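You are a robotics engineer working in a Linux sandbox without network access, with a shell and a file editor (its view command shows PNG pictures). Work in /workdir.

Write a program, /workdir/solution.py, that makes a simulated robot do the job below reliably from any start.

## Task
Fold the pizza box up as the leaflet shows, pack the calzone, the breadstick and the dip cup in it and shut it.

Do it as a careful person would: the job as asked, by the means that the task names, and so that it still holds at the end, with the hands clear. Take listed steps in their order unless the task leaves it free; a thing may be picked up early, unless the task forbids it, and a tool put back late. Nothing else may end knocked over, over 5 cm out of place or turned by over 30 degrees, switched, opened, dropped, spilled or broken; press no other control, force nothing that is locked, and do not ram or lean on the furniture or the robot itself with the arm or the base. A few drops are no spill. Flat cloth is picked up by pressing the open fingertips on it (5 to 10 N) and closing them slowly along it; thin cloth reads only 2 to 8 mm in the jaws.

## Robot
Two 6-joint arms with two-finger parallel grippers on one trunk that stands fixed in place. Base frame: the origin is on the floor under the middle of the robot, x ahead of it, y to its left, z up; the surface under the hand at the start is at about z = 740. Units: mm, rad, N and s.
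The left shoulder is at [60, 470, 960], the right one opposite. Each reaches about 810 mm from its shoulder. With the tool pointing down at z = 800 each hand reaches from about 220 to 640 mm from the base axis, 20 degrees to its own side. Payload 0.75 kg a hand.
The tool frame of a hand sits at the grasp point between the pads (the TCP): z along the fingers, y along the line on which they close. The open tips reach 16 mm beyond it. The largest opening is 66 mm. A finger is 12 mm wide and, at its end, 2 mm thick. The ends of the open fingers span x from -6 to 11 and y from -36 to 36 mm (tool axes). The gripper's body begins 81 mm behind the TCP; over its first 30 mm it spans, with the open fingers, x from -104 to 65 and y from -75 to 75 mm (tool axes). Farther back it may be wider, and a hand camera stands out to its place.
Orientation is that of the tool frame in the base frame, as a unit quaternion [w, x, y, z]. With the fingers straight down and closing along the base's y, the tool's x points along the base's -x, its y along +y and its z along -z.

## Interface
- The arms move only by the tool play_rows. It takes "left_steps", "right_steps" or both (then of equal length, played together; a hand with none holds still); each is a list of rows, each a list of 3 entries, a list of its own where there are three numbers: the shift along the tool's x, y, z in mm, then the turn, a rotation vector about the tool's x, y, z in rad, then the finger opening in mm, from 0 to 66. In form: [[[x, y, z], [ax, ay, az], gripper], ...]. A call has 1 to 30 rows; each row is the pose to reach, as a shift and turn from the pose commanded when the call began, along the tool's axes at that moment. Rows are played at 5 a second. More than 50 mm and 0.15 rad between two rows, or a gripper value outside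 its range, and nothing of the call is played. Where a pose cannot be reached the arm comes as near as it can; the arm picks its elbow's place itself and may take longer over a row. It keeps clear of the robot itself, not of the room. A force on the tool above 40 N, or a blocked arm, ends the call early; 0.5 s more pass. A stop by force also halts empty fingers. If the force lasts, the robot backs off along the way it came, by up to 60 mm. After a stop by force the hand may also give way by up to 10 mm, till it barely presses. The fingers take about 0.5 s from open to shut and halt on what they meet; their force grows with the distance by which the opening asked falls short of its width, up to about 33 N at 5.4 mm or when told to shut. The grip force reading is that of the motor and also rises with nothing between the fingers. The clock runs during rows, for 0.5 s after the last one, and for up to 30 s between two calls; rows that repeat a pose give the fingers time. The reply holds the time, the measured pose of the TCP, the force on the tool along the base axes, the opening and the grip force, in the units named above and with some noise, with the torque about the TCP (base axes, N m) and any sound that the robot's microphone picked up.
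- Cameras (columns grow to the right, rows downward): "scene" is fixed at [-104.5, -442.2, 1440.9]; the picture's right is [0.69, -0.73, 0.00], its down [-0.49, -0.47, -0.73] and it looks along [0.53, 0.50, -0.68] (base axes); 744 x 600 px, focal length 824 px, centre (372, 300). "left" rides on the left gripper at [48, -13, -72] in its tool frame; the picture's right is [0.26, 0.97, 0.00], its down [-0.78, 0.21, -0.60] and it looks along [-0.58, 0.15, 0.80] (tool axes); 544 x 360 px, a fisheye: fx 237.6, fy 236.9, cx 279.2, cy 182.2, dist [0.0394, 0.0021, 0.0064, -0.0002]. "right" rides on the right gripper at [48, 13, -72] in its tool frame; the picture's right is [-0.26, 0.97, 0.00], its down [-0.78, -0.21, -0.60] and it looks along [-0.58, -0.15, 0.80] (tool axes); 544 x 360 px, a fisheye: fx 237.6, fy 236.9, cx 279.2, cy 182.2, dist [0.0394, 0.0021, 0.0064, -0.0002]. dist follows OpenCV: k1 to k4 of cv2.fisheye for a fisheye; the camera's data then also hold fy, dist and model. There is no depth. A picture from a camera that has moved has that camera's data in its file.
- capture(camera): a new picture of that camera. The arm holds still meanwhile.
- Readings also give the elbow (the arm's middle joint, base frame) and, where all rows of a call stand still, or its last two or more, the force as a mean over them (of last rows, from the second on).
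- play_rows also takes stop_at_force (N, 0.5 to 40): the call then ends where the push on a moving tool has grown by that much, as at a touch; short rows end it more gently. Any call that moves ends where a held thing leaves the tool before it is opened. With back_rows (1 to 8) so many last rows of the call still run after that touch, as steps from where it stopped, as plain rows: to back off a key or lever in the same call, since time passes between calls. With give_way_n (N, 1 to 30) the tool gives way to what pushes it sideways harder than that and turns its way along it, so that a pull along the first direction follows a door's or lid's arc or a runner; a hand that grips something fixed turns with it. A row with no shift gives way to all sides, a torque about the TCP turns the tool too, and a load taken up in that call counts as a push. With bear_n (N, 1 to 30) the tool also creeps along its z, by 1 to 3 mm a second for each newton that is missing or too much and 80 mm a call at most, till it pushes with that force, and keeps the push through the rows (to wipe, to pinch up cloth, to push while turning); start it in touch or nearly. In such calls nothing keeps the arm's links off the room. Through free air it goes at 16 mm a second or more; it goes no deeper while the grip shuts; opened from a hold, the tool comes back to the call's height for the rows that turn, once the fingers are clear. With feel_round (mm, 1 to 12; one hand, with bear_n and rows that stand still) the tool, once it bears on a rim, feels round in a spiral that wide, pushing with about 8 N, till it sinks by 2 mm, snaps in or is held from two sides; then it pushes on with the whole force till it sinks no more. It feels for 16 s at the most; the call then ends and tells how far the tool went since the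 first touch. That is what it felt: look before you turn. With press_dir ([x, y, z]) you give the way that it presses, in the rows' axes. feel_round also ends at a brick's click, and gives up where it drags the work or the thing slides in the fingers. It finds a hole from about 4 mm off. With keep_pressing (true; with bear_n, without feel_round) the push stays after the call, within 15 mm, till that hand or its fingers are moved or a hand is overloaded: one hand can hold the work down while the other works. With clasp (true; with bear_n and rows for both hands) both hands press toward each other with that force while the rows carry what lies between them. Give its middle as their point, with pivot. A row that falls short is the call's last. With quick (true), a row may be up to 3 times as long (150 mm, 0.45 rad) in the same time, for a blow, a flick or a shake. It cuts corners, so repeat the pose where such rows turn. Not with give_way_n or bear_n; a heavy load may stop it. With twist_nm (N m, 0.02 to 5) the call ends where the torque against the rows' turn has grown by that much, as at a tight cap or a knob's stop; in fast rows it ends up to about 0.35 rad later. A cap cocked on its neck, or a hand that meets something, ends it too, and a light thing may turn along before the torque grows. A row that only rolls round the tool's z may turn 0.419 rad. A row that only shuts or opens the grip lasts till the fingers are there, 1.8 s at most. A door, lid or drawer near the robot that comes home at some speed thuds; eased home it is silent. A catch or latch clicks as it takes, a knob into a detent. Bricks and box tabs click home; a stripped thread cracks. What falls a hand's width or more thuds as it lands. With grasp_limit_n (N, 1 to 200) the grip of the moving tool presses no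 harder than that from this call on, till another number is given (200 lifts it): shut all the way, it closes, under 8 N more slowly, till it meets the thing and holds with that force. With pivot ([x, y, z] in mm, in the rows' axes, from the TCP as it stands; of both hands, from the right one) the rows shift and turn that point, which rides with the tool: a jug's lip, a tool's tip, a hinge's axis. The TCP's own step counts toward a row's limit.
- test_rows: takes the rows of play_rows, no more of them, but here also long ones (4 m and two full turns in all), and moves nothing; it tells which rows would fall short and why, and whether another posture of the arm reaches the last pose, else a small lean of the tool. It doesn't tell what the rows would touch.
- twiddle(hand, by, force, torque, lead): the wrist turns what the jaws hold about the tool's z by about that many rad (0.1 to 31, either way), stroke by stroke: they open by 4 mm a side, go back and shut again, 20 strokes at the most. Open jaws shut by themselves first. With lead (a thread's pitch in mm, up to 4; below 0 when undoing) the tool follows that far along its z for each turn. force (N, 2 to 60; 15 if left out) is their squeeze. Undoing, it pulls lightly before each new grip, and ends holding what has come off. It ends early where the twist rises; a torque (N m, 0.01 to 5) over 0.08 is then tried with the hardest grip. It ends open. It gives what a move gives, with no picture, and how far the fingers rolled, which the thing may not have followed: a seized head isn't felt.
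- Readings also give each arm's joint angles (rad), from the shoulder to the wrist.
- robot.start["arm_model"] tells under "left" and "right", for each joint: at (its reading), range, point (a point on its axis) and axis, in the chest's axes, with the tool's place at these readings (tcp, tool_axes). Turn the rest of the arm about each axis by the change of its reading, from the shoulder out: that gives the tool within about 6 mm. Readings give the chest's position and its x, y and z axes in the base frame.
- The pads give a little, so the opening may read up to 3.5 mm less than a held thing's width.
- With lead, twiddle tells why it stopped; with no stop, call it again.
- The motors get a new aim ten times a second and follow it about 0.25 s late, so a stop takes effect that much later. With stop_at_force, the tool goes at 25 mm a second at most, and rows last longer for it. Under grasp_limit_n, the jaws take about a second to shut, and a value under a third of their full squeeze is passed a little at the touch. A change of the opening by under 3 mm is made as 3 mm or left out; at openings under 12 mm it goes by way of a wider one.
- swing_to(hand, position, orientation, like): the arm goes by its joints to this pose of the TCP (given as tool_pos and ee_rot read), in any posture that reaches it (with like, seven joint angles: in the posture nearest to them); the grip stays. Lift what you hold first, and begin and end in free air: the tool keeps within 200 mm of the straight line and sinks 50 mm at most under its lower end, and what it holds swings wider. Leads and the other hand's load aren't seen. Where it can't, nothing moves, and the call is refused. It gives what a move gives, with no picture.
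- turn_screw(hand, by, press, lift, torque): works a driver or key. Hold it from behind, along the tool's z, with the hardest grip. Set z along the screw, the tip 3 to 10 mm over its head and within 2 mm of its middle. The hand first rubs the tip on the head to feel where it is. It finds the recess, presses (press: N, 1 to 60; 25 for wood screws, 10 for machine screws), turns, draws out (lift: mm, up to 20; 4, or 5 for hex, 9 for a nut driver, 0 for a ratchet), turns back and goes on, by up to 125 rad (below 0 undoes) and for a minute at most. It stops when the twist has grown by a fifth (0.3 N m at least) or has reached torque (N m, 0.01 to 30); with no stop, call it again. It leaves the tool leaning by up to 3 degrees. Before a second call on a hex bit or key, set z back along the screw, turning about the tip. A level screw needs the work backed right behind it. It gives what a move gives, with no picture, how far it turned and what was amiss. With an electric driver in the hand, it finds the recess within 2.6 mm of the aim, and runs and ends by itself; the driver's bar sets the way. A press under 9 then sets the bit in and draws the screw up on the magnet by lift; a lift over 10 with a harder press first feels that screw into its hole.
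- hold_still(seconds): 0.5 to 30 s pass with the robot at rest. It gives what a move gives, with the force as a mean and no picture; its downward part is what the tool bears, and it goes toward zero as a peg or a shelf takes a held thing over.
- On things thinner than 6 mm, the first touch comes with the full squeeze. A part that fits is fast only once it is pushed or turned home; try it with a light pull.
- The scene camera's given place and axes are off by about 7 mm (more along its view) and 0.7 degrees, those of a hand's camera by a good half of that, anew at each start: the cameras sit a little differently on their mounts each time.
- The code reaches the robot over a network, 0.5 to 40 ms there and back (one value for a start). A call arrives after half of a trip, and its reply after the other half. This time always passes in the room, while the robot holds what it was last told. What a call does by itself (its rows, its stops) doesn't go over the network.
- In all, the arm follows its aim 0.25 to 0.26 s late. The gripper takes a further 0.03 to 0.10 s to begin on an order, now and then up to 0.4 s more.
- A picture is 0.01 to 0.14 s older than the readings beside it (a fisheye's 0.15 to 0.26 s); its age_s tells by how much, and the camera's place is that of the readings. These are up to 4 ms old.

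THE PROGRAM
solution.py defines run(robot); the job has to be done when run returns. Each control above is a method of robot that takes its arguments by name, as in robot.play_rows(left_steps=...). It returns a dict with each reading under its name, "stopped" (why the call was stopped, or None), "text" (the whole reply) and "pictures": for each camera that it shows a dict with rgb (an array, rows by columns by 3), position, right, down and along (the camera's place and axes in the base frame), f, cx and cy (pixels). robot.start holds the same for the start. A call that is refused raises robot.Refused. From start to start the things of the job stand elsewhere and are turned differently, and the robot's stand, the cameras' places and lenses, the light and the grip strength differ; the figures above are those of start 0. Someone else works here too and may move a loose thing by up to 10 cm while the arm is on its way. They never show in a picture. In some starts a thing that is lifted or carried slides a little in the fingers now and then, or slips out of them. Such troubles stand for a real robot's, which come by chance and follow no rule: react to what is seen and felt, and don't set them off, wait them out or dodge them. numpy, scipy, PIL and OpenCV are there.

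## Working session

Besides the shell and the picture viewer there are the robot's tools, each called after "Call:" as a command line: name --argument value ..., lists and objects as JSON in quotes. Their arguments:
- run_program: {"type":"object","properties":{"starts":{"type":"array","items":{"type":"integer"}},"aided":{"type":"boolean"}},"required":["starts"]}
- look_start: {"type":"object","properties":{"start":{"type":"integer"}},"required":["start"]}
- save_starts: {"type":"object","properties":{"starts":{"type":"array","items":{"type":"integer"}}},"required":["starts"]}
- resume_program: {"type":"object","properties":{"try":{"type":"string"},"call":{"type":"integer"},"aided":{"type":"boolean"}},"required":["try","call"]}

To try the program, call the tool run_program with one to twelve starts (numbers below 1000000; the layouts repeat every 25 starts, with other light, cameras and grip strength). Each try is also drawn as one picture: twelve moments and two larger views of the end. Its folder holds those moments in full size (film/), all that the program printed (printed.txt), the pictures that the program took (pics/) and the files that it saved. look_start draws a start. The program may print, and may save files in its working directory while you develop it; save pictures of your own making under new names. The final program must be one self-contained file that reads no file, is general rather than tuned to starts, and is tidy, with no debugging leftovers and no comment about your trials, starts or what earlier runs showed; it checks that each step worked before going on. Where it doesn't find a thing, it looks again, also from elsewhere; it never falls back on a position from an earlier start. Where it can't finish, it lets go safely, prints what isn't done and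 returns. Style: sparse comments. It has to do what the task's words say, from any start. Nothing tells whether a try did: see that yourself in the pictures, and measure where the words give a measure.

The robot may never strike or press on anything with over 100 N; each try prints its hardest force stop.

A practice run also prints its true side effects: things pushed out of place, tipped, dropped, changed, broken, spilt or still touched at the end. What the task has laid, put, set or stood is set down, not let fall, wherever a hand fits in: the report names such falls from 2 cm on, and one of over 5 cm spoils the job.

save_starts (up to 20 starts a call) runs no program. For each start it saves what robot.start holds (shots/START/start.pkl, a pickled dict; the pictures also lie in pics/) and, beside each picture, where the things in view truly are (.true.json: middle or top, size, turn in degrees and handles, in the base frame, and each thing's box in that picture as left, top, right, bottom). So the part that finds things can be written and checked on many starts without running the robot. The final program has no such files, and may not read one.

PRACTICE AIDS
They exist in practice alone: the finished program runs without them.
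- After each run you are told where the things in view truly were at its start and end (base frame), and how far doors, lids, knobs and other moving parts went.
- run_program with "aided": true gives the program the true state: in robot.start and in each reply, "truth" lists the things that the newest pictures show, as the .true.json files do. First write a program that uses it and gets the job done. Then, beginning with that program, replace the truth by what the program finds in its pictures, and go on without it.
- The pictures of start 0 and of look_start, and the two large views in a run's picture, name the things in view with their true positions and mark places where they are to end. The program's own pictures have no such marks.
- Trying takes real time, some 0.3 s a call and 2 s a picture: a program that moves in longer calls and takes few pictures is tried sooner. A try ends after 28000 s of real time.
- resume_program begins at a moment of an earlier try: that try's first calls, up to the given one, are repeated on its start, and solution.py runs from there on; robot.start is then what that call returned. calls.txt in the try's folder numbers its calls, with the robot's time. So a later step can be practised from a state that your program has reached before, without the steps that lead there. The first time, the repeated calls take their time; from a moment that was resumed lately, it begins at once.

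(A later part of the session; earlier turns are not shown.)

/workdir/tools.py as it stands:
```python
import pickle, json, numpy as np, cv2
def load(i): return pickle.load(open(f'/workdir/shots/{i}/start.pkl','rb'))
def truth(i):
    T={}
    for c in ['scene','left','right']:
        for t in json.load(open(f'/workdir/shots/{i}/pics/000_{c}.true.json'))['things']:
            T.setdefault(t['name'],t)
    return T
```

```bash
cd /workdir && sed -n 1,330p src/ops.py
```

```text
FRONT_SPOTS = [(0, (0, -70)), (0.1, (0, -115)), (0.2, (0, -170)), (0.3, (55, -175)), (0.3, (-55, -175))]
FLOOR_SPOTS = [(0, (0, -25)), (0.2, (0, -10))]
WALL_SPOTS = [(0, (0, -114)), (0.3, (0, -108))]
BACK_SPOTS = [(0, (0, 20)), (0.3, (0, 40)), (0.6, (0, 60))]
WING_SPOTS = [(0, (0, 35)), (0.2, (0, 5)), (0.4, (0, -25))]
DRAG_SPOTS = {"left": [(0, "lid", (0, 200)), (0.2, "lid", (0, 245)), (0.3, "base", (0, 45)), (0.4, "base", (40, 45))],
              "right": [(0, "base", (0, -40)), (0.1, "front", (0, -115)), (0.2, "inner", (0, -175)),
                        (0.3, "inner", (-55, -175)), (0.4, "near front ear", (-112, -118))],
              "alone": [(0, "base", (0, 45)), (0.2, "base", (0, 20)), (0.4, "lid", (0, 170))]}
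DOUBLE_WALL, FRONT_EARS = ["front", "top", "inner"], ["near front ear", "far front ear"]
FRONT_WAYS = [(lean / 60 - across / 100, (across, lean, side)) for across in (0, -15, -30) for lean in (0, 8, 16, 22, 28) for side in (1, -1)]


def crease_torque(name, angle):
    if not name.endswith("side"):
        return PANELS[name].length * 1.1
    splaying_ears = 250 * np.clip((angle - 130) / 12, 0, 1)
    return PANELS[name].length * (1.1 + 0.016 * max(angle, 0)) + splaying_ears


def springback(angle):
    """Where a crease comes to rest after it was bent so far."""
    return 0.55 * angle - 6


def leans(headings, tilts):
    return [(tilt, heading, leaning(heading, tilt, roll))
            for tilt in tilts for heading in headings for roll in ((0, 90, 180, 270) if tilt else (0,))]


class Pinch:
    """Poses in which one finger stands just inside a crease while the other bears on the panel's edge."""

    def __init__(self, box, name, across, lean, side):
        panel = PANELS[name]
        self.span, self.depth, self.side = panel.span, 8, side
        self.wide = min(66, self.span + self.depth + 9)
        self.out = box.place[:3, :3] @ panel.out
        self.foot = apply(box.place, panel.point(across, -self.depth, 1.5 + 6 * abs(np.sin(rad(lean)))))
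        self.upright = turn(self.out * rad(lean)) @ axes(-Z, -side * self.out)

    def step(self, tilt, width, press=0, z=0, order=None, share=0, shove=0):
        R = turn(cross(self.out, Z) * rad(tilt)) @ self.upright
        step = finger(self.foot + Z * z, R, width, self.side, -Z * press - self.out * shove, order)
        step.point = step.point - Y * self.side * width * share
        return step

    def heights(self, arm):
        """Of the inner and the outer fingertip."""
        return apply(arm.at, TIP + np.outer([1, -1], Y * self.side * arm.width / 2))[:, 2]


class Hands(Eyes):
    """The pieces of handwork. Each plans a way, looks from above its start, and then acts."""

    def plan(self, arm, ways, steps_of, what, touch=(), beside=None):
        way = self.choose(arm, ways, steps_of, touch, beside)
        if way is None:
            raise NoWay(f"the {arm.name} arm finds no way to {what}", lambda: self.choose(arm, ways, steps_of, touch, beside) is not None)
        return way

    def plan_held(self, arm, ways, steps_of, what, touch, spots, later=()):
        """Plan a piece of work, and have the other hand hold the box down clear of it."""
        other = self.other(arm)
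        self.let_go(arm)
        way = self.choose(arm, ways, steps_of, touch) if np.any(other.step.push) else None
        if way is None:
            way = self.plan(arm, ways, steps_of, what, touch, NOTHING)
            self.hold(other, spots, self.swept(arm, steps_of(way)), later)
        return way

    def approach(self, arm, steps_of, way):
        """Go to a way's first step; returns its steps for the box as it is seen from there."""
        thought = self.box.place
        self.travel(arm, steps_of(way)[0])
        self.glance(arm)
        shift, angle = gap(thought, self.box.place)
        if shift > 15 or angle > 0.1:
            raise Again("the box has moved")
        steps = steps_of(way)
        if gap(arm.step.T, steps[0].T)[0] > 30:
            self.travel(arm, steps[0])
        return steps

    def swept(self, arm, steps):
        balls = [arm.balls(arm.chain.solve(step.T), step.width) for step in steps]
        return [np.concatenate(part) for part in zip(*balls)]

    def expect(self, angles):
        self.box = self.box.bent(angles)

    def let_go(self, arm):
        if np.any(arm.step.push):
            self.go(arm, arm.step.moved(), arm.step.moved(Z * 45 - 45 * arm.step.T[:3, 2]))

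    def take_card(self, arm, force):
        self.grip(arm, 0, grasp_limit_n=force)
        if not 0.8 < arm.width < 6:
            raise Again("the fingers missed the card")

    def lean_axes(self, tilt, lean, side):
        """Jaws along the box, the wrist tilted toward its front and leaning toward its near side."""
        return self.box.place[:3, :3] @ turn(X * rad(tilt)) @ turn(-Y * rad(lean)) @ axes(-Z, side * Y)

    def press_ways(self, arm, spots):
        toward = -90 * arm.chain.sign + self.box.yaw
        return [(cost + abs(heading - toward) / 150 + abs(tilt - 44) / 60, (spot, R))
                for cost, spot in spots for tilt, heading, R in leans(toward + np.arange(-45, 46, 15), (20, 32, 44, 50))]

    def hold(self, arm, spots, beside, later=(), touch=(), force=20):
        def steps(way):
            step = corner(apply(self.box.place, [*way[0], 2]), way[1], 6)
            return [step.moved(Z * 40 - 55 * way[1][:, 2]), step] + [Step(step.T, 6, box=box) for box in later]

        self.let_go(arm)
        way = self.plan(arm, self.press_ways(arm, spots), steps, "hold the box", touch, beside)
        above, step, *_ = self.approach(arm, steps, way)
        self.go(arm, above, step.moved(Z * (22 if touch else 10)))
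        self.go(arm, step, step.moved(push=-Z * force), pace=5)

    def drag(self, goal, arms, press=11):
        """Slide the box toward a place with the fingertips; it takes both hands to turn it."""
        def steps(way):
            first, last = (corner(apply(place, [*way[0], 2]), way[1], 6) for place in (self.box.place, goal))
            first.box, last.box = self.box, Box(goal, self.box.angles)
            return [first.moved(Z * 70), first, last, last.moved(Z * 70)]

        ways, beside = {}, NOTHING
        for arm in (self.right, self.left):
            self.let_go(arm)
        for arm in arms:
            spots = [(cost, spot) for cost, name, spot in DRAG_SPOTS[arm.name if len(arms) == 2 else "alone"]
                     if apply(self.box.frame(name), [*spot, 0])[2] < TABLE + 3 and apply(self.box.place, [*spot, 0])[0] > self.edge + 15]
            ways[arm] = self.plan(arm, self.press_ways(arm, spots), steps, "slide the box", beside=beside)
            beside = self.swept(arm, steps(ways[arm])[1:2])
        if len(arms) == 2:
            self.travel(arms[0], steps(ways[arms[0]])[0])
        else:
            self.park(self.other(arms[0]))
        self.approach(arms[-1], steps, ways[arms[-1]])
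        start, down = self.box.place, {arm: steps(ways[arm])[1] for arm in arms}
        self.do({arm: arm.line([down[arm].moved(Z * 8)]) for arm in arms})
        self.do({arm: arm.line([down[arm], down[arm].moved(push=-Z * press)], 4) for arm in arms})
        n = int(max(gap(down[arm].T, steps(ways[arm])[2].T)[0] for arm in arms) / 8) + 2
        paths = {}
        for arm in arms:
            points = [apply(blend(start, goal, s), [*ways[arm][0], 0]) for s in np.linspace(0, 1, n)]
            push = press * (0.55 * unit(points[-1] - points[0] + 1e-6) - Z)
            paths[arm] = [down[arm].moved(p - points[0], push=push) for p in points]
        self.do(paths)
        for _ in range(2):
            lag = {arm: (paths[arm][-1].T - arm.at)[:3, 3] * [1, 1, 0] for arm in arms}
            self.do({arm: [arm.step.moved(lag[arm], push=arm.step.push)] * 2 for arm in arms})
        self.box = Box(goal, self.box.angles)
        self.do({arm: arm.line([arm.step.moved(), arm.step.moved(Z * 70)]) for arm in arms})

    def level(self, arm, pinch):
        """Set both fingertips down and return the tilt at which both bear."""
        at, wide = pinch.step, pinch.wide
        self.go(arm, at(2, wide, z=70), at(2, wide, z=15), at(2, wide, z=5))
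        self.go(arm, at(2, wide), at(2, wide, 12), pace=10)
        pinch.foot[2] = pinch.heights(arm)[0]
        low = -2.5
        if (pinch.foot + pinch.out * wide)[0] > self.edge + 12:
            self.go(arm, at(-7, wide, 12, z=3, share=1), angle=0.04)
            low = np.clip(deg((pinch.heights(arm)[1] - pinch.foot[2]) / wide) + 0.2, -3.7, -1.2)
        self.go(arm, at(low, wide, 14, share=0.4), angle=0.03)
        return low

    def pinch(self, arm, name, middle, top):
        """Bend a flat panel to the given angle with one hand, in stages: grip it, tilt the hand, let go."""
        def steps(way):
            pinch = Pinch(self.box, name, *way)
            at, wide = pinch.step, pinch.wide
            return [at(0, wide, z=70), at(0, wide), at(26, wide), at(52, wide - 17), at(48, 10)]

        self.let_go(arm)
        ways = [(abs(shift) / 150 + abs(lean) / 25, (middle + shift, lean, side))
                for shift in (0, 25, -25, 50 * (middle == 0)) for lean in (0, -7, 7, -14, 14) for side in (1, -1)]
        way = self.plan(arm, ways, steps, f"lift the {name}", [name], NOTHING)
        self.make_room(arm, steps(way))
        self.approach(arm, steps, way)
        pinch = Pinch(self.box, name, *way)
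        try:
            low = self.level(arm, pinch)
            for _ in range(5):
                if self.bite(arm, pinch, name, low, top) >= top:
                    break
        finally:
            free = Step(arm.at, min(66, arm.width + 5))
            self.play({arm: [free]})
            self.go(arm, free.moved(Z * 9), pinch.step(0, pinch.wide, z=12), pinch.step(0, pinch.wide, z=75))

    def bite(self, arm, pinch, name, low, top):
        """One stage of the pinch; returns about how far the panel was bent."""
        def at(tilt, width, share=0):
            return pinch.step(tilt, width, np.interp(tilt, [25, 50], [18, 13]), order=0, share=share, shove=5)

        rest = self.box.angles[name]
        raised, flat = rest > 22, low if rest < 20 else 0
        expected = pinch.depth + pinch.span * np.cos(rad(rest)) - 1
        self.do({arm: [at(flat, expected, 0.3)] * 6}, grasp_limit_n=7)
        edge = arm.width
        if raised:
            self.do({arm: [at(flat, edge, 0.15)] * 3}, grasp_limit_n=14)
        elif edge < expected - 15:
            raise Again("the finger slid over the edge")
        by_faces = arm.width < max(edge - 7, 24)
        tilt = top - 67 if by_faces else 50 if rest > 6 else 24
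        width, peak = arm.width, top if by_faces else rest + tilt + 5
        self.expect({name: springback(peak)})
        path = [at(flat, width, 0.15), at(6, width - 1), at(tilt, max(width - tilt / 8, 8))]
        self.do({arm: path[:1] + arm.line(path, angle=0.12)}, grasp_limit_n=14)
        if not by_faces and arm.width < width - 14:
            raise Again("the finger slid off the edge")
        self.go(arm, pinch.step(0 if by_faces else tilt / 2, arm.width, 8, order=0, shove=3), angle=0.12)
        if peak < top:
            self.do({arm: [pinch.step(tilt / 2, arm.width + 4, 10)]})
            self.go(arm, pinch.step(flat, pinch.wide, 12, share=0.2), angle=0.12, pace=12)
        return peak

    def make_room(self, arm, steps):
        other = self.other(arm)
        if self.apart(self.swept(arm, steps), other.balls(other.aim, other.step.width)) < 10:
            self.let_go(other)
            self.park(other)

    def sweep(self, arm, name, top, middle, overlap, spots):
        """Push a standing panel over to the given angle with the shut fingers."""
        first, panel = self.box.angles[name], PANELS[name]
        last = max(first, springback(top)) - 8

        def at(way, angle, load=0):
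            across, R = way
            drop = overlap * (1 - np.sin(rad(min(angle, 90))))
            radius = panel.span - np.interp(angle, [100, 140], [overlap, 7])
            return against(self.box.bent({name: angle}), name, across, radius, R, 0, load * crease_torque(name, angle), drop)

        def steps(way):
            start, end = beside(at(way, first), name, 10), beside(at(way, last), name, 10)
            return [start.moved(Z * 65), start, *[at(way, a) for a in np.linspace(first, top, 4)[1:]], end, end.moved(Z * 65)]

        stiff = name.endswith("side")
        ways = [(shift / 200 + tilt / 120, (middle + shift, R)) for shift in ((0, 30, 55) if stiff else (0,))
                for tilt, _, R in leans(self.box.yaw + np.arange(0, 360, 30), (0, 15, 28, 40))]
        way = self.plan_held(arm, ways, steps, f"fold the {name}", [name], spots)
        above, start, *_, end, away = self.approach(arm, steps, way)
        angles = np.linspace(first, 142 if stiff else top, int((top - first) / 20) + 2)
        path = [start, at(way, first)] + [at(way, a, min(1, 0.4 + (a - first) / 40)) for a in angles]
        self.go(arm, above, start, pace=15)
        self.expect({name: springback(top)} | {ear: -38 for ear in CREASES if PANELS[ear].parent == name})
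        self.do({arm: arm.line(path, 10) + path[-1:] * 2})
        load, angle = 1, 0
        for _ in range(10 * stiff):
            reach = apply(inv(self.box.place) @ arm.at, arm.step.point) - panel.hinge
            before, angle = angle, deg(np.arctan2(reach[2], reach @ panel.out)) + 2
            if angle > top or angle > 157 and angle - before < 1.5:
                break
            load += np.clip((30 - np.linalg.norm(arm.force)) / 40, -0.3, 0.3 if angle - before < 5 or not before else 0)
            self.do({arm: [at(way, angle + 3, load)] * 4})
        self.go(arm, *[at(way, a, load=0.3) for a in np.linspace(top, last, 5)[1:-1]], end, away, pace=20)

    def turn_ear(self, arm, name, top=168):
        """Take an ear by its upper edge and turn it in, well past square."""
        wall = PANELS[name].parent
        first, upright = self.box.angles[name], self.box.angles[wall]

        def at(way, angle, side=min(upright, 80), width=0, lead=0):
            sign, lean = way
            bent = self.box.bent({name: angle, wall: side})
            spot = apply(bent.frame(name), PANELS[name].point(125 * PANELS[wall].out[0], 36, CARD / 2))
            normal = bent.bent({name: angle + lead}).frame(name)[:3, 2]
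            away = unit((spot - arm.chain.shoulder) * [1, 1, 0])
            step = finger(spot, axes(away * np.tan(rad(lean)) - Z, sign * normal), width)
            step.box = bent
            return step

        def steps(way):
            start, end = at(way, first, upright, 26), at(way, 86, 88, 16)
            return [start.moved(Z * 45), start, *[at(way, a) for a in np.linspace(first, top, 6)[1:]], end, end.moved(Z * 45)]

        ways = [(lean / 20, (sign, lean)) for sign in (1, -1) for lean in (0, 4, 8, 12)]
        way = self.plan_held(arm, ways, steps, f"turn the {name} in", [name, wall], FRONT_SPOTS)
        above, start, *_, end, away = self.approach(arm, steps, way)
        self.go(arm, above, start, pace=15)
        self.take_card(arm, 22)
        path = [at(way, a, lead=np.interp(a - first, [0, 30], [0, 8])) for a in np.linspace(first, top, 12)]
        self.expect({name: 86})
        self.go(arm, *path, *[at(way, a, s) for a, s in ((140, 80), (112, 83), (86, 88))], angle=0.14)
        self.do({arm: [end] * 2 + arm.line([end, away])})

    def take_wall(self, arm, name, beside, later=()):
        """Grip a side wall from above."""
        def steps(way):
            across, lean, sign = way
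            spot = apply(self.box.frame(name), PANELS[name].point(across, 26, CARD / 2))
            step = finger(spot, self.box.place[:3, :3] @ turn(-X * rad(lean)) @ axes(-Z, sign * X), 24)
            there = [Step(place @ inv(self.box.place) @ step.T, 24, box=Box(place, self.box.angles)) for place in later]
            return [step.moved(Z * 60), step, *there, *[step.moved(Z * 60) for step in there]]

        ways = [(abs(across + 10) / 100 + abs(lean) / 100, (across, lean, sign))
                for across in (-10, 10, -35, 35) for lean in (0, 15, 30, 42, -15, -30) for sign in (1, -1)]
        self.let_go(arm)
        way = self.plan(arm, ways, steps, f"grip the {name}", [name], beside)
        if beside is NOTHING:
            self.make_room(arm, steps(way))
        self.go(arm, *self.approach(arm, steps, way)[:2], pace=15)
        self.take_card(arm, 25)

    def carry(self, goal, arm, name):
        """Slide the box to a place by one of its standing walls."""
        self.let_go(self.other(arm))
        self.take_wall(arm, name, NOTHING, [goal])
        start, held = self.box.place, arm.step
        self.go(arm, *[Step(blend(start, goal, s) @ inv(start) @ held.T, 0) for s in np.linspace(0, 1, 5)], pace=9, angle=0.05)
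        self.box, free = Box(goal, self.box.angles), arm.step.moved(width=24)
        self.do({arm: [free] * 2 + arm.line([free, free.moved(Z * 60)])[1:]})

    def raise_front(self, arm):
        """While the other hand lifts the box a little, get under the front panels and push them upright."""
        other = self.other(arm)

        def under(way, reach):
            across, lean, side = way
            return corner(apply(self.box.place, [across, reach - 198.7, 6]), self.lean_axes(44, lean, side), 0)

        def at(way, angle, clear=0, load=0):
            across, lean, side = way
            bent = self.box.bent({"front": angle, "top": 6 * load, "inner": 6 * load})
            step = against(bent, "inner", across, 30, self.lean_axes(45 - angle / 6, lean, side))
```

```bash
cd /workdir && sed -n 331,604p src/ops.py; cat fake.py vt.py
```

```text
            return step.moved(-clear * bent.place[:3, 1], push=bent.frame("inner")[:3, 2] * load * 1.5)

        def steps(way):
            start, end = under(way, -16), at(way, 45, 15)
            return [start.moved(Z * 60), start, at(way, 45), at(way, 89, load=1), end, end.moved(Z * 50)]

        self.let_go(arm)
        way = self.plan(arm, FRONT_WAYS, steps, "raise the front wall", DOUBLE_WALL, NOTHING)
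        self.take_wall(other, "near side", self.swept(arm, steps(way)))
        above, start, _, _, end, away = self.approach(arm, steps, way)
        self.go(arm, above, start, pace=15)
        held = other.step
        self.go(other, held.moved(Z * 30), pace=10)
        self.go(arm, under(way, 12), pace=8)
        self.do({other: other.line([held, held.moved(push=-Z * 12)], 8), arm: arm.line([at(way, 20)], 8)})
        self.expect({"front": 38, "top": 10})
        self.go(arm, *[at(way, a, load=2 if a < 40 else 1) for a in np.linspace(30, 89, 5)], pace=12)
        self.go(arm, at(way, 70, load=0.4), at(way, 55), end, away, pace=20)
        self.do({other: [held] + [held.moved(width=24)] * 2 + other.line([held.moved(Z * 60, 24)])[1:]})

    def crease_top(self, arm):
        """Bend the wall's top crease well past square; only then will the tabs sink into their slots."""
        other, forward = self.other(arm), -self.box.place[:3, 1]

        def at(way, angle, load=0):
            across, lean, side = way
            bent = self.box.bent({"front": 0, "top": angle, "inner": 8 * load})
            return against(bent, "inner", across, 24, self.lean_axes(47, lean, side), 0, 140 * load)

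        def steps(way):
            start = at(way, 45).moved(45 * forward + Z * 8)
            return [start.moved(Z * 60), start, at(way, 45), at(way, 80, 1), at(way, 114, 1)]

        self.let_go(arm)
        self.let_go(other)
        way = self.plan(arm, FRONT_WAYS, steps, "crease the wall's top", DOUBLE_WALL, NOTHING)
        self.make_room(arm, steps(way))
        above, start, under, *path = self.approach(arm, steps, way)
        self.go(arm, above, start, under, pace=15)
        self.hold(other, WALL_SPOTS, self.swept(arm, [under, *path]), [path[-1].box], ["front", "top"], 25)
        self.expect({"front": 14, "top": 54})
        self.go(arm, *[at(way, a, 1) for a in (60, 75, 90, 102, 114)], at(way, 90, 0.5), at(way, 60), under, pace=8)
        self.let_go(other)
        self.go(arm, start, above)

    def roll(self, arm):
        """Roll the inner wall over with one finger while the other backs the front wall, then squeeze it down."""
        front, top, inner = (self.box.angles[name] for name in DOUBLE_WALL)

        def at(way, angles, tilt, width, radius, force=0, clear=0):
            across, lean, side, _ = way
            bent = self.box.bent(dict(zip(DOUBLE_WALL, angles)))
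            F = bent.frame("inner")
            spot = apply(F, PANELS["inner"].point(across, radius, -1 - clear))
            step = finger(spot, self.lean_axes(tilt, np.interp(tilt, [12, 40], [lean, 0]), side), width, side, F[:3, 2] * force)
            step.box = bent
            return step

        def backed(way, angles, low, force):
            tip = at(way, angles, 0, 0, 36)
            wall = apply(tip.box.frame("front"), PANELS["front"].point(way[0], low, -2))
            _, y, z = (apply(tip.T, tip.point) - wall) @ self.box.place[:3, :3]
            tilt = min(np.arctan2(z, y), rad(way[3]))
            return at(way, angles, deg(tilt), min(66, z / np.sin(tilt) if z > y else np.hypot(y, z)), 36, force)

        def steps(way):
            astride = at(way, (89, 92, 88), 0, 12, 40).moved(self.box.place[:3, 1] * 7, 30)
            ending = [at(way, (88, 92, 66), -6, 24, 44), astride, astride.moved(Z * 70)]
            if front > 78:
                return ending[::-1] + ending[1:]
            start = at(way, (front, top, inner), 45, 50, 36, clear=18)
            rising = [(wall, low, max(heading - wall - inner, top - 10)) for wall, low, heading in
                      ((35, 34, 105), (45, 34, 130), (60, 38, 136), (75, 40, 140), (86, 42, 150))]
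            path = [backed(way, (wall, fold, inner), low, 1.5) for wall, low, fold in rising]
            path += [backed(way, (86, *angles), low, force) for angles, low, force in (((76, 8), 40, 2), ((90, 18), 38, 5), ((90, 30), 35, 4))
                     if sum(angles) > rising[-1][2] + inner or angles[1] == 30]
            return [start.moved(Z * 50), start, *path, at(way, (88, 92, 48), 4, 36, 40), *ending]

        other = self.other(arm)
        ways = [(cost + (55 - steepest) / 20, (*way, steepest)) for cost, way in FRONT_WAYS for steepest in (55, 50, 45)]
        way = self.plan_held(arm, ways, steps, "roll the inner wall over", DOUBLE_WALL + FRONT_EARS, BACK_SPOTS)
        *path, low, astride, away = self.approach(arm, steps, way)
        if front > 78:
            self.go(arm, *path, pace=10)
            low = at(way, (89, 90, 88), -4, 12, 44)
        else:
            self.expect({"front": 50, "top": 55})
            self.go(arm, *path[:-1], pace=10, grasp_limit_n=200)
            self.do({arm: [path[-1].moved(width=0, push=-Z * 5)] * 4}, grasp_limit_n=9)
            self.go(arm, low.moved(width=0, push=-Z * 4), pace=5)
            self.expect({name: 88 for name in DOUBLE_WALL})
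        self.do({arm: [low.moved(width=0)] * 4, other: [other.step.moved(push=-Z * 13)]}, grasp_limit_n=200)
        tilts = ((6, 6), (12, 6), (0, 0), (-6, -10), (0, -10))
        self.go(arm, *[at(way, (89, 90, 88), tilt, 12, 42).moved(width=0, push=Z * pull) for tilt, pull in tilts], angle=0.06)
        self.do({arm: [arm.step.moved(width=arm.width + 5)]})
        self.go(arm, astride, away)
        self.let_go(other)

    def press_front(self, arm, across, force, tilts, later=()):
        """Press on the front wall's top; returns the way back."""
        def steps(R):
            step = corner(apply(self.box.place, [across, -88, 54]), R, 30)
            return [step.moved(Z * 25 - 50 * R[:, 2]), step] + [Step(step.T, 30, box=box) for box in later]

        ways = [(abs(tilt - tilts[0]) / 60, leaning(self.box.yaw - 90, tilt, roll)) for tilt in tilts for roll in (0, 180)]
        way = self.plan(arm, ways, steps, "press the front wall", DOUBLE_WALL, NOTHING)
        self.make_room(arm, steps(way))
        above, step, *_ = self.approach(arm, steps, way)
        self.go(arm, above, step.moved(Z * 8))
        self.go(arm, step, step.moved(push=-Z * force), pace=5)
        return [step.moved(), step.moved(Z * 6 - 40 * way[:, 2]), above]

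    def lift_lid(self, arm):
        """Lift the lid by a wing, close to the back wall so that the wall's crease is the one that gives."""
        def at(way, back, width=0):
            lean, sign = way
            bent = self.box.bent({"back": back, "near wing": 90})
            spot = apply(bent.frame("near wing"), PANELS["near wing"].point(207, 24, CARD / 2))
            step = finger(spot, bent.place[:3, :3] @ turn(X * rad(back - lean)) @ axes(-Z, sign * X), width)
            step.box = bent
            return step

        def steps(way):
            start, end = at(way, self.box.angles["back"], 22), at(way, 22, 22)
            return [start.moved(Z * 55), start, at(way, 55), end, end.moved(-55 * end.T[:3, 2])]

        ways = [(abs(lean - 25) / 50, (lean, sign)) for lean in (15, 25, 35) for sign in (1, -1)]
        way = self.plan_held(arm, ways, steps, "lift the lid", ["near wing"], FLOOR_SPOTS)
        above, start, _, end, away = self.approach(arm, steps, way)
        self.go(arm, above, start, pace=15)
        self.take_card(arm, 25)
        self.expect({"back": 11})
        self.go(arm, *[at(way, a) for a in (10, 20, 30, 42, 55, 42, 30, 22)], pace=12)
        self.do({arm: [end] * 2 + arm.line([end, away])})

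    def raise_back(self, arm):
        """From behind, push the back wall upright and the lid over far enough to break its crease."""
        first, bent = self.box.angles["back"], self.box.angles["lid"]

        def at(way, back, lid=bent, clear=0):
            heading, side = way
            step = against(self.box.bent({"back": back, "lid": lid}), "lid", 0, 152, leaning(self.box.yaw + heading, 46, 90 * side))
            return step.moved(clear * self.box.place[:3, 1])

        def steps(way):
            start, end = at(way, first, clear=35), at(way, 37, 11, 35)
            return [start.moved(Z * 70), start, at(way, first), at(way, 55), at(way, 90), at(way, 90, 32), end, end.moved(Z * 70)]

        ways = [((heading - 90) / 60, (heading, side)) for heading in (90, 105, 120) for side in (1, -1)]
        way = self.plan_held(arm, ways, steps, "raise the back wall", ["flap", "lid"], FLOOR_SPOTS, [self.box.bent({"back": 90, "lid": 32})])
        above, start, *_, end, away = self.approach(arm, steps, way)
        self.go(arm, above, start, pace=15)
        path = [at(way, a) for a in np.linspace(first, 90, 7)] + [at(way, 90, a) for a in (12, 24, 36)]
        self.expect({"back": 36, "lid": 10})
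        self.go(arm, *path, *[at(way, b, l) for b, l in ((78, 28), (66, 22), (54, 16), (42, 11))], pace=15)
        self.go(arm, end, away)

    def put_in(self, arm, name, food):
        """Carry a thing to its place in the box and set it down."""
        (_, width), slot = FOOD[name]
        wide = min(66, width + 18)
        self.packed.pop(name, None)
        self.loose = np.vstack([np.empty((0, 4))] + [item.balls() for other, item in food.items() if other != name])

        def steps(way):
            heading, spin, tilt, cant, roll = way
            R = leaning(heading + food[name].heading, tilt)
            R = turn(cross(R[:, 1], Z) * rad(cant)) @ R @ turn(Z * rad(roll))
            rise = Z * (2.5 + 6 * np.sin(rad(tilt)) + wide / 2 * np.sin(rad(abs(cant))))
            take = finger(food[name].foot + rise, R, wide)
            put = finger(apply(self.box.place, [*slot, CARD]) + rise, turn(Z * rad(self.box.yaw + spin - heading - food[name].heading)) @ R, width + 8)
            high = [step.moved(Z * (TABLE + 62 - foot)) for step, foot in ((take, food[name].foot[2]), (put, TABLE + CARD))]
            return [take.moved(Z * 25 - 45 * R[:, 2]), take, *high, put, put.moved(Z * 45 - 30 * put.T[:3, 2])]

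        round_one = name == "dip cup"
        ways = [(tilt / 80 + abs(cant) / 20 + abs(spin + 90) / 200, (heading, spin, tilt, cant, roll))
                for heading in range(0, 360, 20 if round_one else 180) for spin in ((-90, -105, -120) if round_one else (-90,))
                for tilt in range(0, 46, 6) for cant in ((0,) if round_one else (0, 4, -4, 8, -8)) for roll in (0, 180)]
        way = self.plan(arm, ways, steps, f"pack the {name}", beside=NOTHING)
        self.make_room(arm, steps(way))
        self.travel(arm, steps(way)[0])
        seen = self.find_food(self.snap(arm), food[name].foot[2]).get(name)
        if seen is None or np.linalg.norm((seen.foot - food[name].foot)[:2]) > 12:
            raise Again(f"the {name} has moved")
        across = steps(way)[1].T[:3, 1] * [1, 1, 0]
        food[name] = food[name]._replace(foot=food[name].foot + across * (across @ (seen.foot - food[name].foot)))
        above, take, lifted, over, put, away = steps(way)
        self.go(arm, above, take.moved(Z * 15), pace=20)
        self.go(arm, take.moved(-Z * 7), pace=6)
        take = take.moved(Z * (arm.at[2, 3] + 1 - take.T[2, 3]))
        self.go(arm, take)
        self.go(arm, take.moved(Z * np.clip(take.T[2, 3] - arm.at[2, 3], -2, 2)))
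        self.grip(arm, 0, 4, grasp_limit_n=4)
        if not width - 12 < arm.width < width + 6:
            raise Again(f"the {name} is not in the fingers")
        self.go(arm, *[step.moved(width=0) for step in (lifted, over, put.moved(Z * 12))], pace=18)
        self.go(arm, put.moved(width=0), pace=4)
        if arm.width < width - 14:
            raise Again(f"the {name} slipped out")
        food[name] = food[name]._replace(foot=apply(self.box.place, [*slot, CARD]), heading=self.box.yaw + 90)
        self.packed[name] = Item(np.array([*slot, CARD]), 90, food[name].size, 0).balls()
        self.grip(arm, put.width)
        self.go(arm, put.moved(Z * 25), away, pace=15, grasp_limit_n=200)

    def shut(self):
        """The left hand brings the lid over and backs the box; the right tucks the flap in and presses the lid home."""
        L, R = self.left, self.right
        back, lid, flap = (self.box.angles[name] for name in ("back", "lid", "flap"))

        def behind(side, back, lid, radius, clear=0, force=0):
            bent = self.box.bent({"back": back, "lid": lid})
            F = bent.frame("lid")
            step = finger(apply(F, PANELS["lid"].point(0, radius, -clear)), self.lean_axes(-42, 0, side), 64, -side, F[:3, 2] * force)
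            step.box = bent
            return step

        def backing(side, lid, force=3, shove=0):
            step = behind(side, 90, lid, 47 / np.sin(rad(lid)) + 1.5 / np.tan(rad(lid)), 0, force)
            step.push = step.push - shove * self.box.place[:3, 1]
            return step

        def over(side):
            keys = [(back, lid, 160, 30, 0), (back + 8, lid, 155, 6, 0), (70, lid + 4, 125, 2, 1), (89, lid + 10, 75, 2, 2),
                    (90, 35, 58, 1, 3), (90, 50, 54, 1, 3)]
            return [behind(side, np.clip(b, back, 90), np.clip(l, lid, 60), *rest) for b, l, *rest in keys] + [backing(side, 62)]

        def tucking(side, lid, flap, clear=0, force=0):
            bent = self.box.bent({"back": 90, "lid": lid, "flap": flap})
            F = bent.frame("flap")
            step = finger(apply(F, PANELS["flap"].point(0, 22, -clear - 1)), self.lean_axes(45, 0, side), 0, push=F[:3, 2] * force)
            step.box = bent
            return step

        def tuck(side):
            return [tucking(side, 61, flap, 45), tucking(side, 61, flap, 4), tucking(side, 63, 85, 0, 2), tucking(side, 63, 114, 0, 3),
                    tucking(side, 69, 114, 0, 3), tucking(side, 75, 114, 0, 3), tucking(side, 80, 112, 0, 3)]

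        sides, touch = [(0, 1), (0, -1)], ["lid", "flap", "back", "top", "inner", "front"]
        left = self.plan(L, sides, over, "bring the lid over", touch, NOTHING)
        right = self.plan(R, sides, tuck, "tuck the flap in", touch, self.swept(L, over(left)[-1:]))
        away = self.press_front(R, 0, 12, (40, 30, 48, 20), [over(left)[-1].box])
        start, *path = over(left)
        self.travel(L, start)
        self.go(L, *path, pace=12)
        self.box = path[-1].box
        self.go(R, *away, away[-1].moved(-30 * self.box.place[:3, 1]))
        start, *path = tuck(right)
        self.travel(R, start)
        for step in path:
            self.do({R: R.line([step], 8), L: L.line([backing(left, step.box.angles["lid"] + 1, 4, 2)], 2)})
        self.go(L, backing(left, 83, 7, 2), pace=5)
        self.go(R, R.step.moved(-25 * self.box.place[:3, 1] + Z * 10))
        self.go(L, backing(left, 87, 7), pace=4)
        self.expect({"back": 89, "lid": 90, "flap": 90})
        self.go(R, R.step.moved(Z * 35))
        self.press_lid()

    def press_lid(self):
        """Press the lid's front down flush with the walls, and take both hands away."""
        def steps(side):
            top = corner(apply(self.box.place, [0, -62, 54]), self.lean_axes(40, 0, side), 0)
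            return [top.moved(Z * (25 + 3 * max(0, 178 - self.box.angles["back"] - self.box.angles["lid"]))), top]

        L, R = self.left, self.right
        turned = [(gap(steps(side)[0].T, R.step.T)[1], side) for side in (1, -1)]
        if not np.any(L.step.push):
            self.park(L)
        above, top = steps(self.plan(R, turned, steps, "press the lid", list(PANELS)))
        self.travel(R, above)
        self.go(R, top, top.moved(push=-Z * 2), pace=5)
        self.expect({"back": 89, "lid": 91, "flap": 90})
        if np.any(L.step.push):
            self.go(L, L.step.moved(), *[L.step.moved(Z * z + 15 * self.box.place[:3, 1]) for z in (15, 70)])
        self.go(R, top, top.moved(Z * 30), top.moved(Z * 90 - 100 * self.box.place[:3, 1]), pace=8)
"""Kinematic stand-in for the robot, for checking plans offline."""
import pickle, importlib.util, numpy as np, os
from scipy.spatial.transform import Rotation
def module():
    import types; m = types.ModuleType("sol")
    exec("\n".join(open(f"/workdir/src/{f}.py").read() for f in "kin2 box2 arm view eyes ops job".split()), m.__dict__); return m
class Fake:
    class Refused(Exception): pass
    def __init__(self, S, i=0):
        self.S = S; self.start = pickle.load(open(f"/workdir/shots/{i}/start.pkl", "rb")); self.start.pop("truth", None)
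        self.state = {k: v for k, v in self.start.items() if k.startswith(("left_", "right_"))}
        self.chain = {h: S.Chain(self.start["arm_model"][h], np.array(self.start["chest position"])) for h in ("left", "right")}
        self.T = {}; self.calls = 0; self.rows = 0
        for h in self.chain:
            w, x, y, z = self.state[h + "_ee_rot"]; self.T[h] = S.pose(self.state[h + "_tool_pos"], Rotation.from_quat([x, y, z, w]).as_matrix())
    def put(self, h, T, width=None):
        self.T[h] = T; q = self.chain[h].solve(T); x, y, z, w = Rotation.from_matrix(T[:3, :3]).as_quat()
        if q is None: print("UNREACHABLE", h, T[:3, 3]); return
        j = np.zeros(7); j[self.chain[h].used] = q
        self.state |= {h + "_tool_pos": T[:3, 3].tolist(), h + "_ee_rot": [w, x, y, z], h + "_joint angles": j.tolist()}
        if width is not None: self.state[h + "_width"] = width
    def reply(self):
        self.calls += 1
        return self.state | {"stopped": None, "text": "", "pictures": {}}
    def play_rows(self, left_steps=None, right_steps=None, **k):
        for h, rows in (("left", left_steps), ("right", right_steps)):
            if rows:
                s, t, w = rows[-1]; self.put(h, self.T[h] @ self.S.pose(s, self.S.turn(t)), w)
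        self.rows += len(left_steps or right_steps)
        return self.reply()
    def swing_to(self, hand, position, orientation, like=None):
        w, x, y, z = orientation; self.put(hand, self.S.pose(position, Rotation.from_quat([x, y, z, w]).as_matrix())); return self.reply()
S = module()
class G(S.Job):
    verbose = True
    def glance(self, arm): pass
    def inspect(self, arm, creases={}, aside=0): pass
    def take_card(self, arm, force): self.grip(arm, 2)
    def plan(self, arm, ways, steps_of, what, touch=(), beside=None):
        way = super().plan(arm, ways, steps_of, what, touch, beside)
        m = self.merit(arm, steps_of(way), touch, beside); self.least = min(self.least, (m, what))
        R = steps_of(way)[1].T[:3, :3]
        if self.verbose: print(f"   {arm.name[0]} {what}: merit {m:.2f} tilt {np.degrees(np.arccos(-R[2,2])):.0f}", [w for w in (way if isinstance(way, tuple) else [way]) if np.ndim(w) < 2])
        return way
def rig(place, yaw=0, angles={}, i=0, edge=None):
    g = G(Fake(S, i)); g.least = (9, "")
    g.box = S.Box(S.pose([*place, 740], S.turn(S.Z * S.rad(yaw))), angles)
    g.edge = edge or place[0] - 160; g.behind = max(385, g.edge + 98) + 175
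    for a in (g.left, g.right): g.park(a)
    return g
EARS = {n + " side": 88 for n in ("near", "far")} | {f"{n} {e} ear": 86 for n in ("near", "far") for e in ("front", "back")}
def why(g):
    """Print per-step margins of the best way when a plan fails."""
    def plan(arm, ways, steps_of, what, touch=(), beside=None):
        try: return G.plan(g, arm, ways, steps_of, what, touch, beside)
        except S.Stuck:
            rows = []
            for c, w in ways:
                r = []
                for s in steps_of(w):
                    q = arm.chain.solve(s.T)
                    r.append((-9, -99) if q is None else (round(arm.room(q) - .03, 2), round(g.clearance(arm, q, s.width, s.box, touch, beside))))
                rows.append((min(min(a / .15, b / 15) for a, b in r), w, r))
            for m, w, r in sorted(rows, key=lambda x: -x[0])[:3]:
                print("  ", what, round(m, 2), [x for x in w if np.ndim(x) < 2] if isinstance(w, tuple) else "", [(i, float(a), b) for i, (a, b) in enumerate(r) if a < 0 or b < 0])
            raise
    g.plan = plan
def restored(run, call):
    """A mock rig in the state that a run saved at that call."""
    i = int(run.split("start")[-1]) % 25
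    f = open(f"/workdir/runs/{run}/states.pkl", "rb")
    while True:
        s = pickle.load(f)
        if s["calls"] == call: break
    g = G(Fake(S, i)); g.least = (9, "")
    for k in "bare edge things loose fixed card_yellow ideal behind clicks".split(): setattr(g, k, s[k])
    g.box = S.Box(*s["box"]); g.truth = s["T"]
    for h in (g.left, g.right):
        vars(h).update({k: v for k, v in s[h.name].items() if k != "step"}); h.step = S.Step(**s[h.name]["step"])
        g.robot.put(h.name, h.command, h.width)
    return g
"""Offline vision helpers."""
from tools import *
import time
for f in ("kin2","box2","arm","view"): exec(open(f"/workdir/src/{f}.py").read())
np.set_printoptions(suppress=True,precision=1,linewidth=200)
def draw(v,box,extra=None):
    im=(255*(v.lens['rgb']/255)**.8).astype(np.uint8).copy()
    im[v.clear==0]=im[v.clear==0]//2+np.array([0,0,60],np.uint8)
    flat,seen,normal,shown,found=v.edges(box,3)
    px=v.project(each(box.rim_frames(),flat))
    for p,s,f in zip(px,shown,found):
        if abs(p).max()<2000: cv2.circle(im,tuple((p*16).astype(int)),20 if s else 8,(0,255,0) if f else (255,0,0) if s else (0,0,255),-1,16,4)
    if extra: cv2.putText(im,extra,(5,350),0,.5,(255,255,255))
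    return im
def sheet(ims,cols=3,path='/workdir/v/a.png'):
    ims=list(ims)+[ims[0]*0]*(-len(ims)%cols)
    cv2.imwrite(path,np.vstack([np.hstack(ims[k:k+cols]) for k in range(0,len(ims),cols)])[...,::-1])
def views(run):
    """Logged pictures of a run as View objects (with .log)."""
    i=int(run.split('start')[-1])%25; d=load(i); out=[]
    with open(f'/workdir/runs/{run}/views.pkl','rb') as f:
        while True:
            try: e=pickle.load(f)
            except EOFError: break
            if 'track' in e: out[-1].log['tracks'].append(e['track']); continue
            arms={}
            for h,s in e['arms'].items():
                a=arms[h]=Arm(d,h); a.q,a.raw,a.width,a.offset,a.mount=s['q'],s['raw'],s['width'],s['offset'],s['mount']
            v=View(e['lens']|{'rgb':cv2.imdecode(e['lens']['rgb'],1)},arms[e['hand']],arms['left' if e['hand']=='right' else 'right'])
            v.log=e; v.box=Box(*e['box']); v.true=Box(*e['true']); out.append(v)
    return out
```

```bash
cd /workdir && cat src/view.py; sed -n 250,316p src/arm.py
```

```text
def each(frames, points):
    return np.einsum("nij,nj->ni", frames[:, :3, :3], points) + frames[:, :3, 3]


def sample(image, pixels):
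    pixels = np.clip(pixels, -9, 9999).astype(np.float32)
    return cv2.remap(image, pixels[..., 0], pixels[..., 1], cv2.INTER_LINEAR)


def spread(shift, yaw, height=1.0, tilt=0.25, creases={}):
    """How far the box may be from where it is thought to be, in the terms of Box.varied."""
    return np.array([shift, shift, height, tilt, tilt, yaw] + [creases.get(name, 0) for name in CREASES], float)


class View:
    """A hand camera's picture. Green minus blue tells card from table, in shade as well as in light."""

    def __init__(self, picture, arm, other):
        self.lens, self.arm, self.q = picture, arm, arm.q
        self.read = pose(picture["position"], np.column_stack([picture[key] for key in ("right", "down", "along")]))
        self.camera = self.placed(arm.offset, arm.mount)
        red, green, blue = cv2.split(cv2.GaussianBlur(picture["rgb"].astype(np.float32), (0, 0), 0.7))
        self.yellow, self.red, self.bright = green - blue, red - green, red
        self.open = self.unhidden(other).astype(np.float32)
        self.clear = self.open * (red > 40)
        tan = (self.yellow > 42) & (self.red < 0.9 * self.yellow) & (self.clear > 0)
        self.level = np.median(self.yellow[tan]) if tan.any() else 60.0
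        reddish = np.clip(self.red - 0.85 * self.yellow - 4, 0, None)
        self.card = np.clip((self.yellow - 2 * reddish - 10) / (self.level - 10), 0, 1.1).astype(np.float32)
        self.vote = np.clip(3 * self.card - 1.8, -1, 1) * self.clear
        self.coarse = cv2.resize(self.vote, np.array(self.vote.shape[::-1]) // 2, interpolation=cv2.INTER_AREA)

    def placed(self, offset, mount):
        """The camera's true pose, given the errors of the joint readings and of its mount."""
        tool = self.arm.chain.tool
        return tool(self.q + offset) @ inv(tool(self.q)) @ self.read @ pose(mount[:3], turn(mount[3:]))

    def project(self, points):
        p = (points - self.camera[:3, 3]) @ self.camera[:3, :3]
        off = np.hypot(p[..., 0], p[..., 1]) + 1e-9
        angle = np.minimum(np.arctan2(off, p[..., 2]), 1.9)
        scale = angle * np.polyval([*self.lens["dist"][::-1], 1], angle ** 2) / off
        return p[..., :2] * scale[..., None] * [self.lens["f"], self.lens["fy"]] + [self.lens["cx"], self.lens["cy"]]

    def on_plane(self, pixels, height):
        """The points at a height that the pixels show."""
        p = (pixels - [self.lens["cx"], self.lens["cy"]]) / [self.lens["f"], self.lens["fy"]]
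        off = angle = np.linalg.norm(p, axis=-1, keepdims=True) + 1e-9
        for _ in range(6):
            angle = off / np.polyval([*self.lens["dist"][::-1], 1], angle ** 2)
        rays = np.concatenate([p / off * np.sin(angle), np.cos(angle)], -1) @ self.camera[:3, :3].T
        return self.camera[:3, 3] + rays * (height - self.camera[2, 3]) / np.minimum(rays[..., 2:], -0.01)

    def unhidden(self, other):
        """Where neither the lens's rim nor the own fingers nor the other arm are in the way."""
        mask = np.zeros(self.bright.shape, np.uint8)
        cv2.circle(mask, (int(self.lens["cx"]), int(self.lens["cy"])), int(1.1 * self.lens["f"]), 1, -1)
        s = np.linspace(-3, 85, 30)
        for side in (-1, 1):
            edges = [np.column_stack([x, side * (self.arm.width / 2 + y), 16 - s])
                     for x in (-6 - 0.4 * s, 11 + 0.24 * s) for y in (0.05 * s - 2, 5 + 0.5 * s)]
            outline = self.project(apply(self.arm.at, np.vstack(edges)))
            cv2.fillConvexPoly(mask, cv2.convexHull(outline.astype(np.int32)), 0)
        centres, radii = other.balls(other.q + other.offset, other.width)
        sizes = 1.15 * self.lens["f"] * (radii + 4) / np.linalg.norm(centres - self.camera[:3, 3], axis=1)
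        for pixel, size in zip(self.project(centres).astype(int).tolist(), sizes):
            cv2.circle(mask, pixel, int(size), 0, -1)
        return mask

    def silhouette(self, box, shrink=1):
        pixels = ((self.project(each(box.rim_frames(), RIM)) + 0.5) / shrink - 0.5) * 8
        mask = np.zeros(np.array(self.vote.shape) // shrink, np.uint8)
        for outline in np.split(pixels.astype(np.int32), np.flatnonzero(np.diff(RIM_PANEL)) + 1):
            cv2.fillPoly(mask, [outline], 1, shift=3)
        return mask

    def edges(self, box, radius):
        """Points of the box's outline: where on the blank, where seen, the outward direction, and whether found."""
        frames, flat = box.rim_frames(), RIM + RIM_STEP / 2
        outward = np.cross(RIM_STEP, Z)
        eye = np.einsum("nji,nj->ni", frames[:, :3, :3], self.camera[:3, 3] - each(frames, flat))
        flat[:, 2] -= CARD / 2 * np.sign(np.sum(eye * outward, 1) * eye[:, 2])
        pixels = self.project(each(frames, flat))
        along = self.project(each(frames, flat + 0.01 * RIM_STEP)) - pixels
        along /= np.linalg.norm(along, axis=1)[:, None] + 1e-12
        normal = along[:, ::-1] * [-1, 1] * np.sign(eye[:, 2:])
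        s = np.arange(-radius - 3, radius + 3.1, 0.5)
        line = pixels[:, None] + normal[:, None] * s[:, None]
        mask = self.silhouette(box).astype(np.float32)
        around = pixels[:, None] + normal[:, None] * np.array([-3, 2.5, 5])[:, None]
        shown = np.all(np.abs(sample(mask, around) - [1, 0, 0]) < 0.1, 1) & np.all(sample(self.clear, around) > 0.99, 1)
        card = np.mean([sample(self.card, line + k * along[:, None]) for k in (-1.5, 0, 1.5)], 0)
        clear = sample(self.clear, line) > 0.99
        slope = card[:, 4:-8] - card[:, 8:-4]
        fitting = (card[:, :-12] > 0.65) & (card[:, 12:] < 0.55) & clear[:, :-12] & clear[:, 12:]
        score = slope * fitting * np.exp(-0.5 * (s[6:-6] / radius) ** 2)
        i, k = np.arange(len(flat)), np.clip(score.argmax(1), 1, score.shape[1] - 2)
        a, b, c = slope[i, k - 1], slope[i, k], slope[i, k + 1]
        offset = s[6:-6][k] + 0.5 * np.clip(0.5 * (a - c) / np.minimum(a - 2 * b + c, -1e-6), -1, 1)
        return flat, pixels + normal * offset[:, None], normal, shown, shown & (score[i, k] > 0.12)

    def fit(self, box, sigma, x=None, radii=(9, 6, 4, 3, 3)):
        """Fit the box's outline to the picture's edges."""
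        x = np.zeros(len(sigma)) if x is None else x
        free = np.diag(sigma)[sigma > 0]
        for radius in radii:
            flat, seen, normal, shown, found = self.edges(box.varied(x), radius)

            def miss(x):
                return np.sum((self.project(each(box.varied(x).rim_frames(), flat)) - seen) * normal, 1)[found]

            for _ in range(2):
                error = miss(x)
                J = np.array([(miss(x + 1e-3 * d) - error) * 1e3 for d in free])
                weight = (radius / 3) ** -2 / (1 + (error * 3 / radius) ** 2) ** 2
                information = J * weight @ J.T + np.eye(len(free))
                x = x - np.linalg.solve(information, J * weight @ error + x[sigma > 0] / sigma[sigma > 0]) @ free
        votes = self.vote[self.silhouette(box.varied(x)) > 0]
        return Fit(box, x, np.sum(np.abs(miss(x)) < 2), shown.sum(), np.sum(votes < -0.9) / (np.sum(votes != 0) + 500),
                   free.T @ np.linalg.inv(information) @ free)


class Fit:
    """A fitted box, the outline points that agree among those in view, and the part of it that shows no card."""

    def __init__(self, box, x, hits, shown, stray, covariance=None):
        self.box, self.x, self.hits, self.shown, self.stray, self.covariance = box.varied(x), x, hits, shown, stray, covariance
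        self.share = hits / max(shown, 1)


def search(views, box, sigma, earlier=None, rounds=10, crowd=120):
    """The variation of the box, or of its earlier shape, whose silhouettes cover the most card and the least else."""
    def score(x):
        varied = box.varied(x)
        return sum(np.sum(view.coarse * view.silhouette(varied, 2)) for view in views) - 2 * np.sum((x[free] / sigma[free]) ** 2)

    random, free = np.random.default_rng(0), sigma > 3
    undone = np.r_[np.zeros(6), [(earlier or box).angles[name] - box.angles[name] for name in CREASES]] * free
    best, width = np.outer([0, 0.5, 1], undone), sigma * free
    for _ in range(rounds):
        tries = np.vstack([best, best[random.integers(len(best), size=crowd)] + width * random.normal(size=(crowd, len(sigma)))])
        best = np.array(sorted(tries, key=score, reverse=True)[:8])
        width = 0.4 * width + 0.4 * best.std(0)
    return best[0]


def merged(box, fits, sigma):
    """The mean of several pictures' fits, each weighted by what it can tell."""
    free, x = sigma > 0, np.zeros(len(sigma))
    doubt = np.diag(spread(2, 0.5, 1.5, 0.3, dict.fromkeys(CREASES, 1.5)) ** 2)
    weights = [np.linalg.inv((fit.covariance + doubt)[np.ix_(free, free)]) for fit in fits]
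    x[free] = np.linalg.solve(sum(weights), sum(weight @ fit.x[free] for weight, fit in zip(weights, fits)))
    return Fit(box, x, sum(fit.hits for fit in fits), sum(fit.shown for fit in fits), max(fit.stray for fit in fits))
        merit, last = 1.0, None
        for step in steps:
            q = arm.chain.solve(step.T)
            if q is None or last is not None and np.abs(q - last).max() > 2:
                return -9
            merit, last = min(merit, (arm.room(q) - 0.03) / 0.15), q
            if merit < 0:
                return merit - 1
        for step in steps:
            merit = min(merit, self.clearance(arm, arm.chain.solve(step.T), step.width, step.box, touch, beside) / 15)
            if merit < -1:
                break
        return merit

    def choose(self, arm, ways, steps_of, touch=(), beside=None):
        """Of (cost, way) pairs, the way with the best merit for its cost; None if none is possible."""
        best, found = -np.inf, None
        for cost, way in sorted(ways, key=lambda pair: pair[0]):
            if 1 - cost <= best:
                break
            merit = self.merit(arm, steps_of(way), touch, beside)
            if merit >= 0 and merit - cost > best:
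                best, found = merit - cost, way
        return found

    def route(self, arm, goal, width):
        """Joint postures that lead to the goal through free air."""
        def between(a, b, fine=1.0):
            n = int(np.abs((b - a) / [0.045, 0.045, 0.045, 0.09, 0.09, 0.11]).max() * fine) + 1
            return [a + (b - a) * (i + 1) / n for i in range(n)]

        def free(a, b):
            return all(self.clearance(arm, q, width) >= least and arm.chain.tool(q)[2, 3] > floor for q in between(a, b, 0.8))

        start = arm.aim
        least = min(10, self.clearance(arm, start, width) - 2, self.clearance(arm, goal, width) - 2)
        floor = min(TABLE + 70, arm.chain.tool(start)[2, 3] - 4, arm.chain.tool(goal)[2, 3] - 4)
        if free(start, goal):
            return between(start, goal)
        random = np.random.default_rng(0)
        for spread in np.linspace(0.1, 1, 150):
            lift = spread * random.normal([-0.3, -0.5, 0.1, 0, 0, 0], [0.3, 0.25, 0.25, 0.3, 0.3, 0.3])
            share = random.uniform(0, 0.5)
            a, b = (np.clip(start + (goal - start) * s + lift, arm.low + 0.15, arm.high - 0.15) for s in (share, 1 - share))
            if free(start, a) and free(b, goal) and free(a, b):
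                return between(start, a) + between(a, b) + between(b, goal)
        raise Stuck(f"the {self.name} arm finds no free way")

    def park(self, arm):
        self.travel(arm, Step(pose([330, 440 * np.sign(arm.chain.shoulder[1]), 960], axes(-Z, Y)), 40))

    def travel(self, arm, goal):
        q = arm.chain.solve(goal.T)
        if q is None:
            raise Stuck(f"the {arm.name} arm cannot reach {goal.T[:3, 3].round()}")
        other = self.other(arm)
        if self.apart(arm.balls(q, goal.width), other.balls(other.aim, other.step.width)) < 0 and not np.any(other.step.push):
            self.park(other)
        for _ in range(3):
            if not arm.anchored:
                self.anchor(arm)
            path = self.route(arm, q, max(goal.width, arm.step.width))
            steps = [Step(arm.chain.tool(p), goal.width) for p in [arm.aim, *path, q]]
            if self.play({arm: steps}) and arm.anchored:
                arm.step = goal
                return
        raise Stuck(f"the {arm.name} arm is held up on its way")
```

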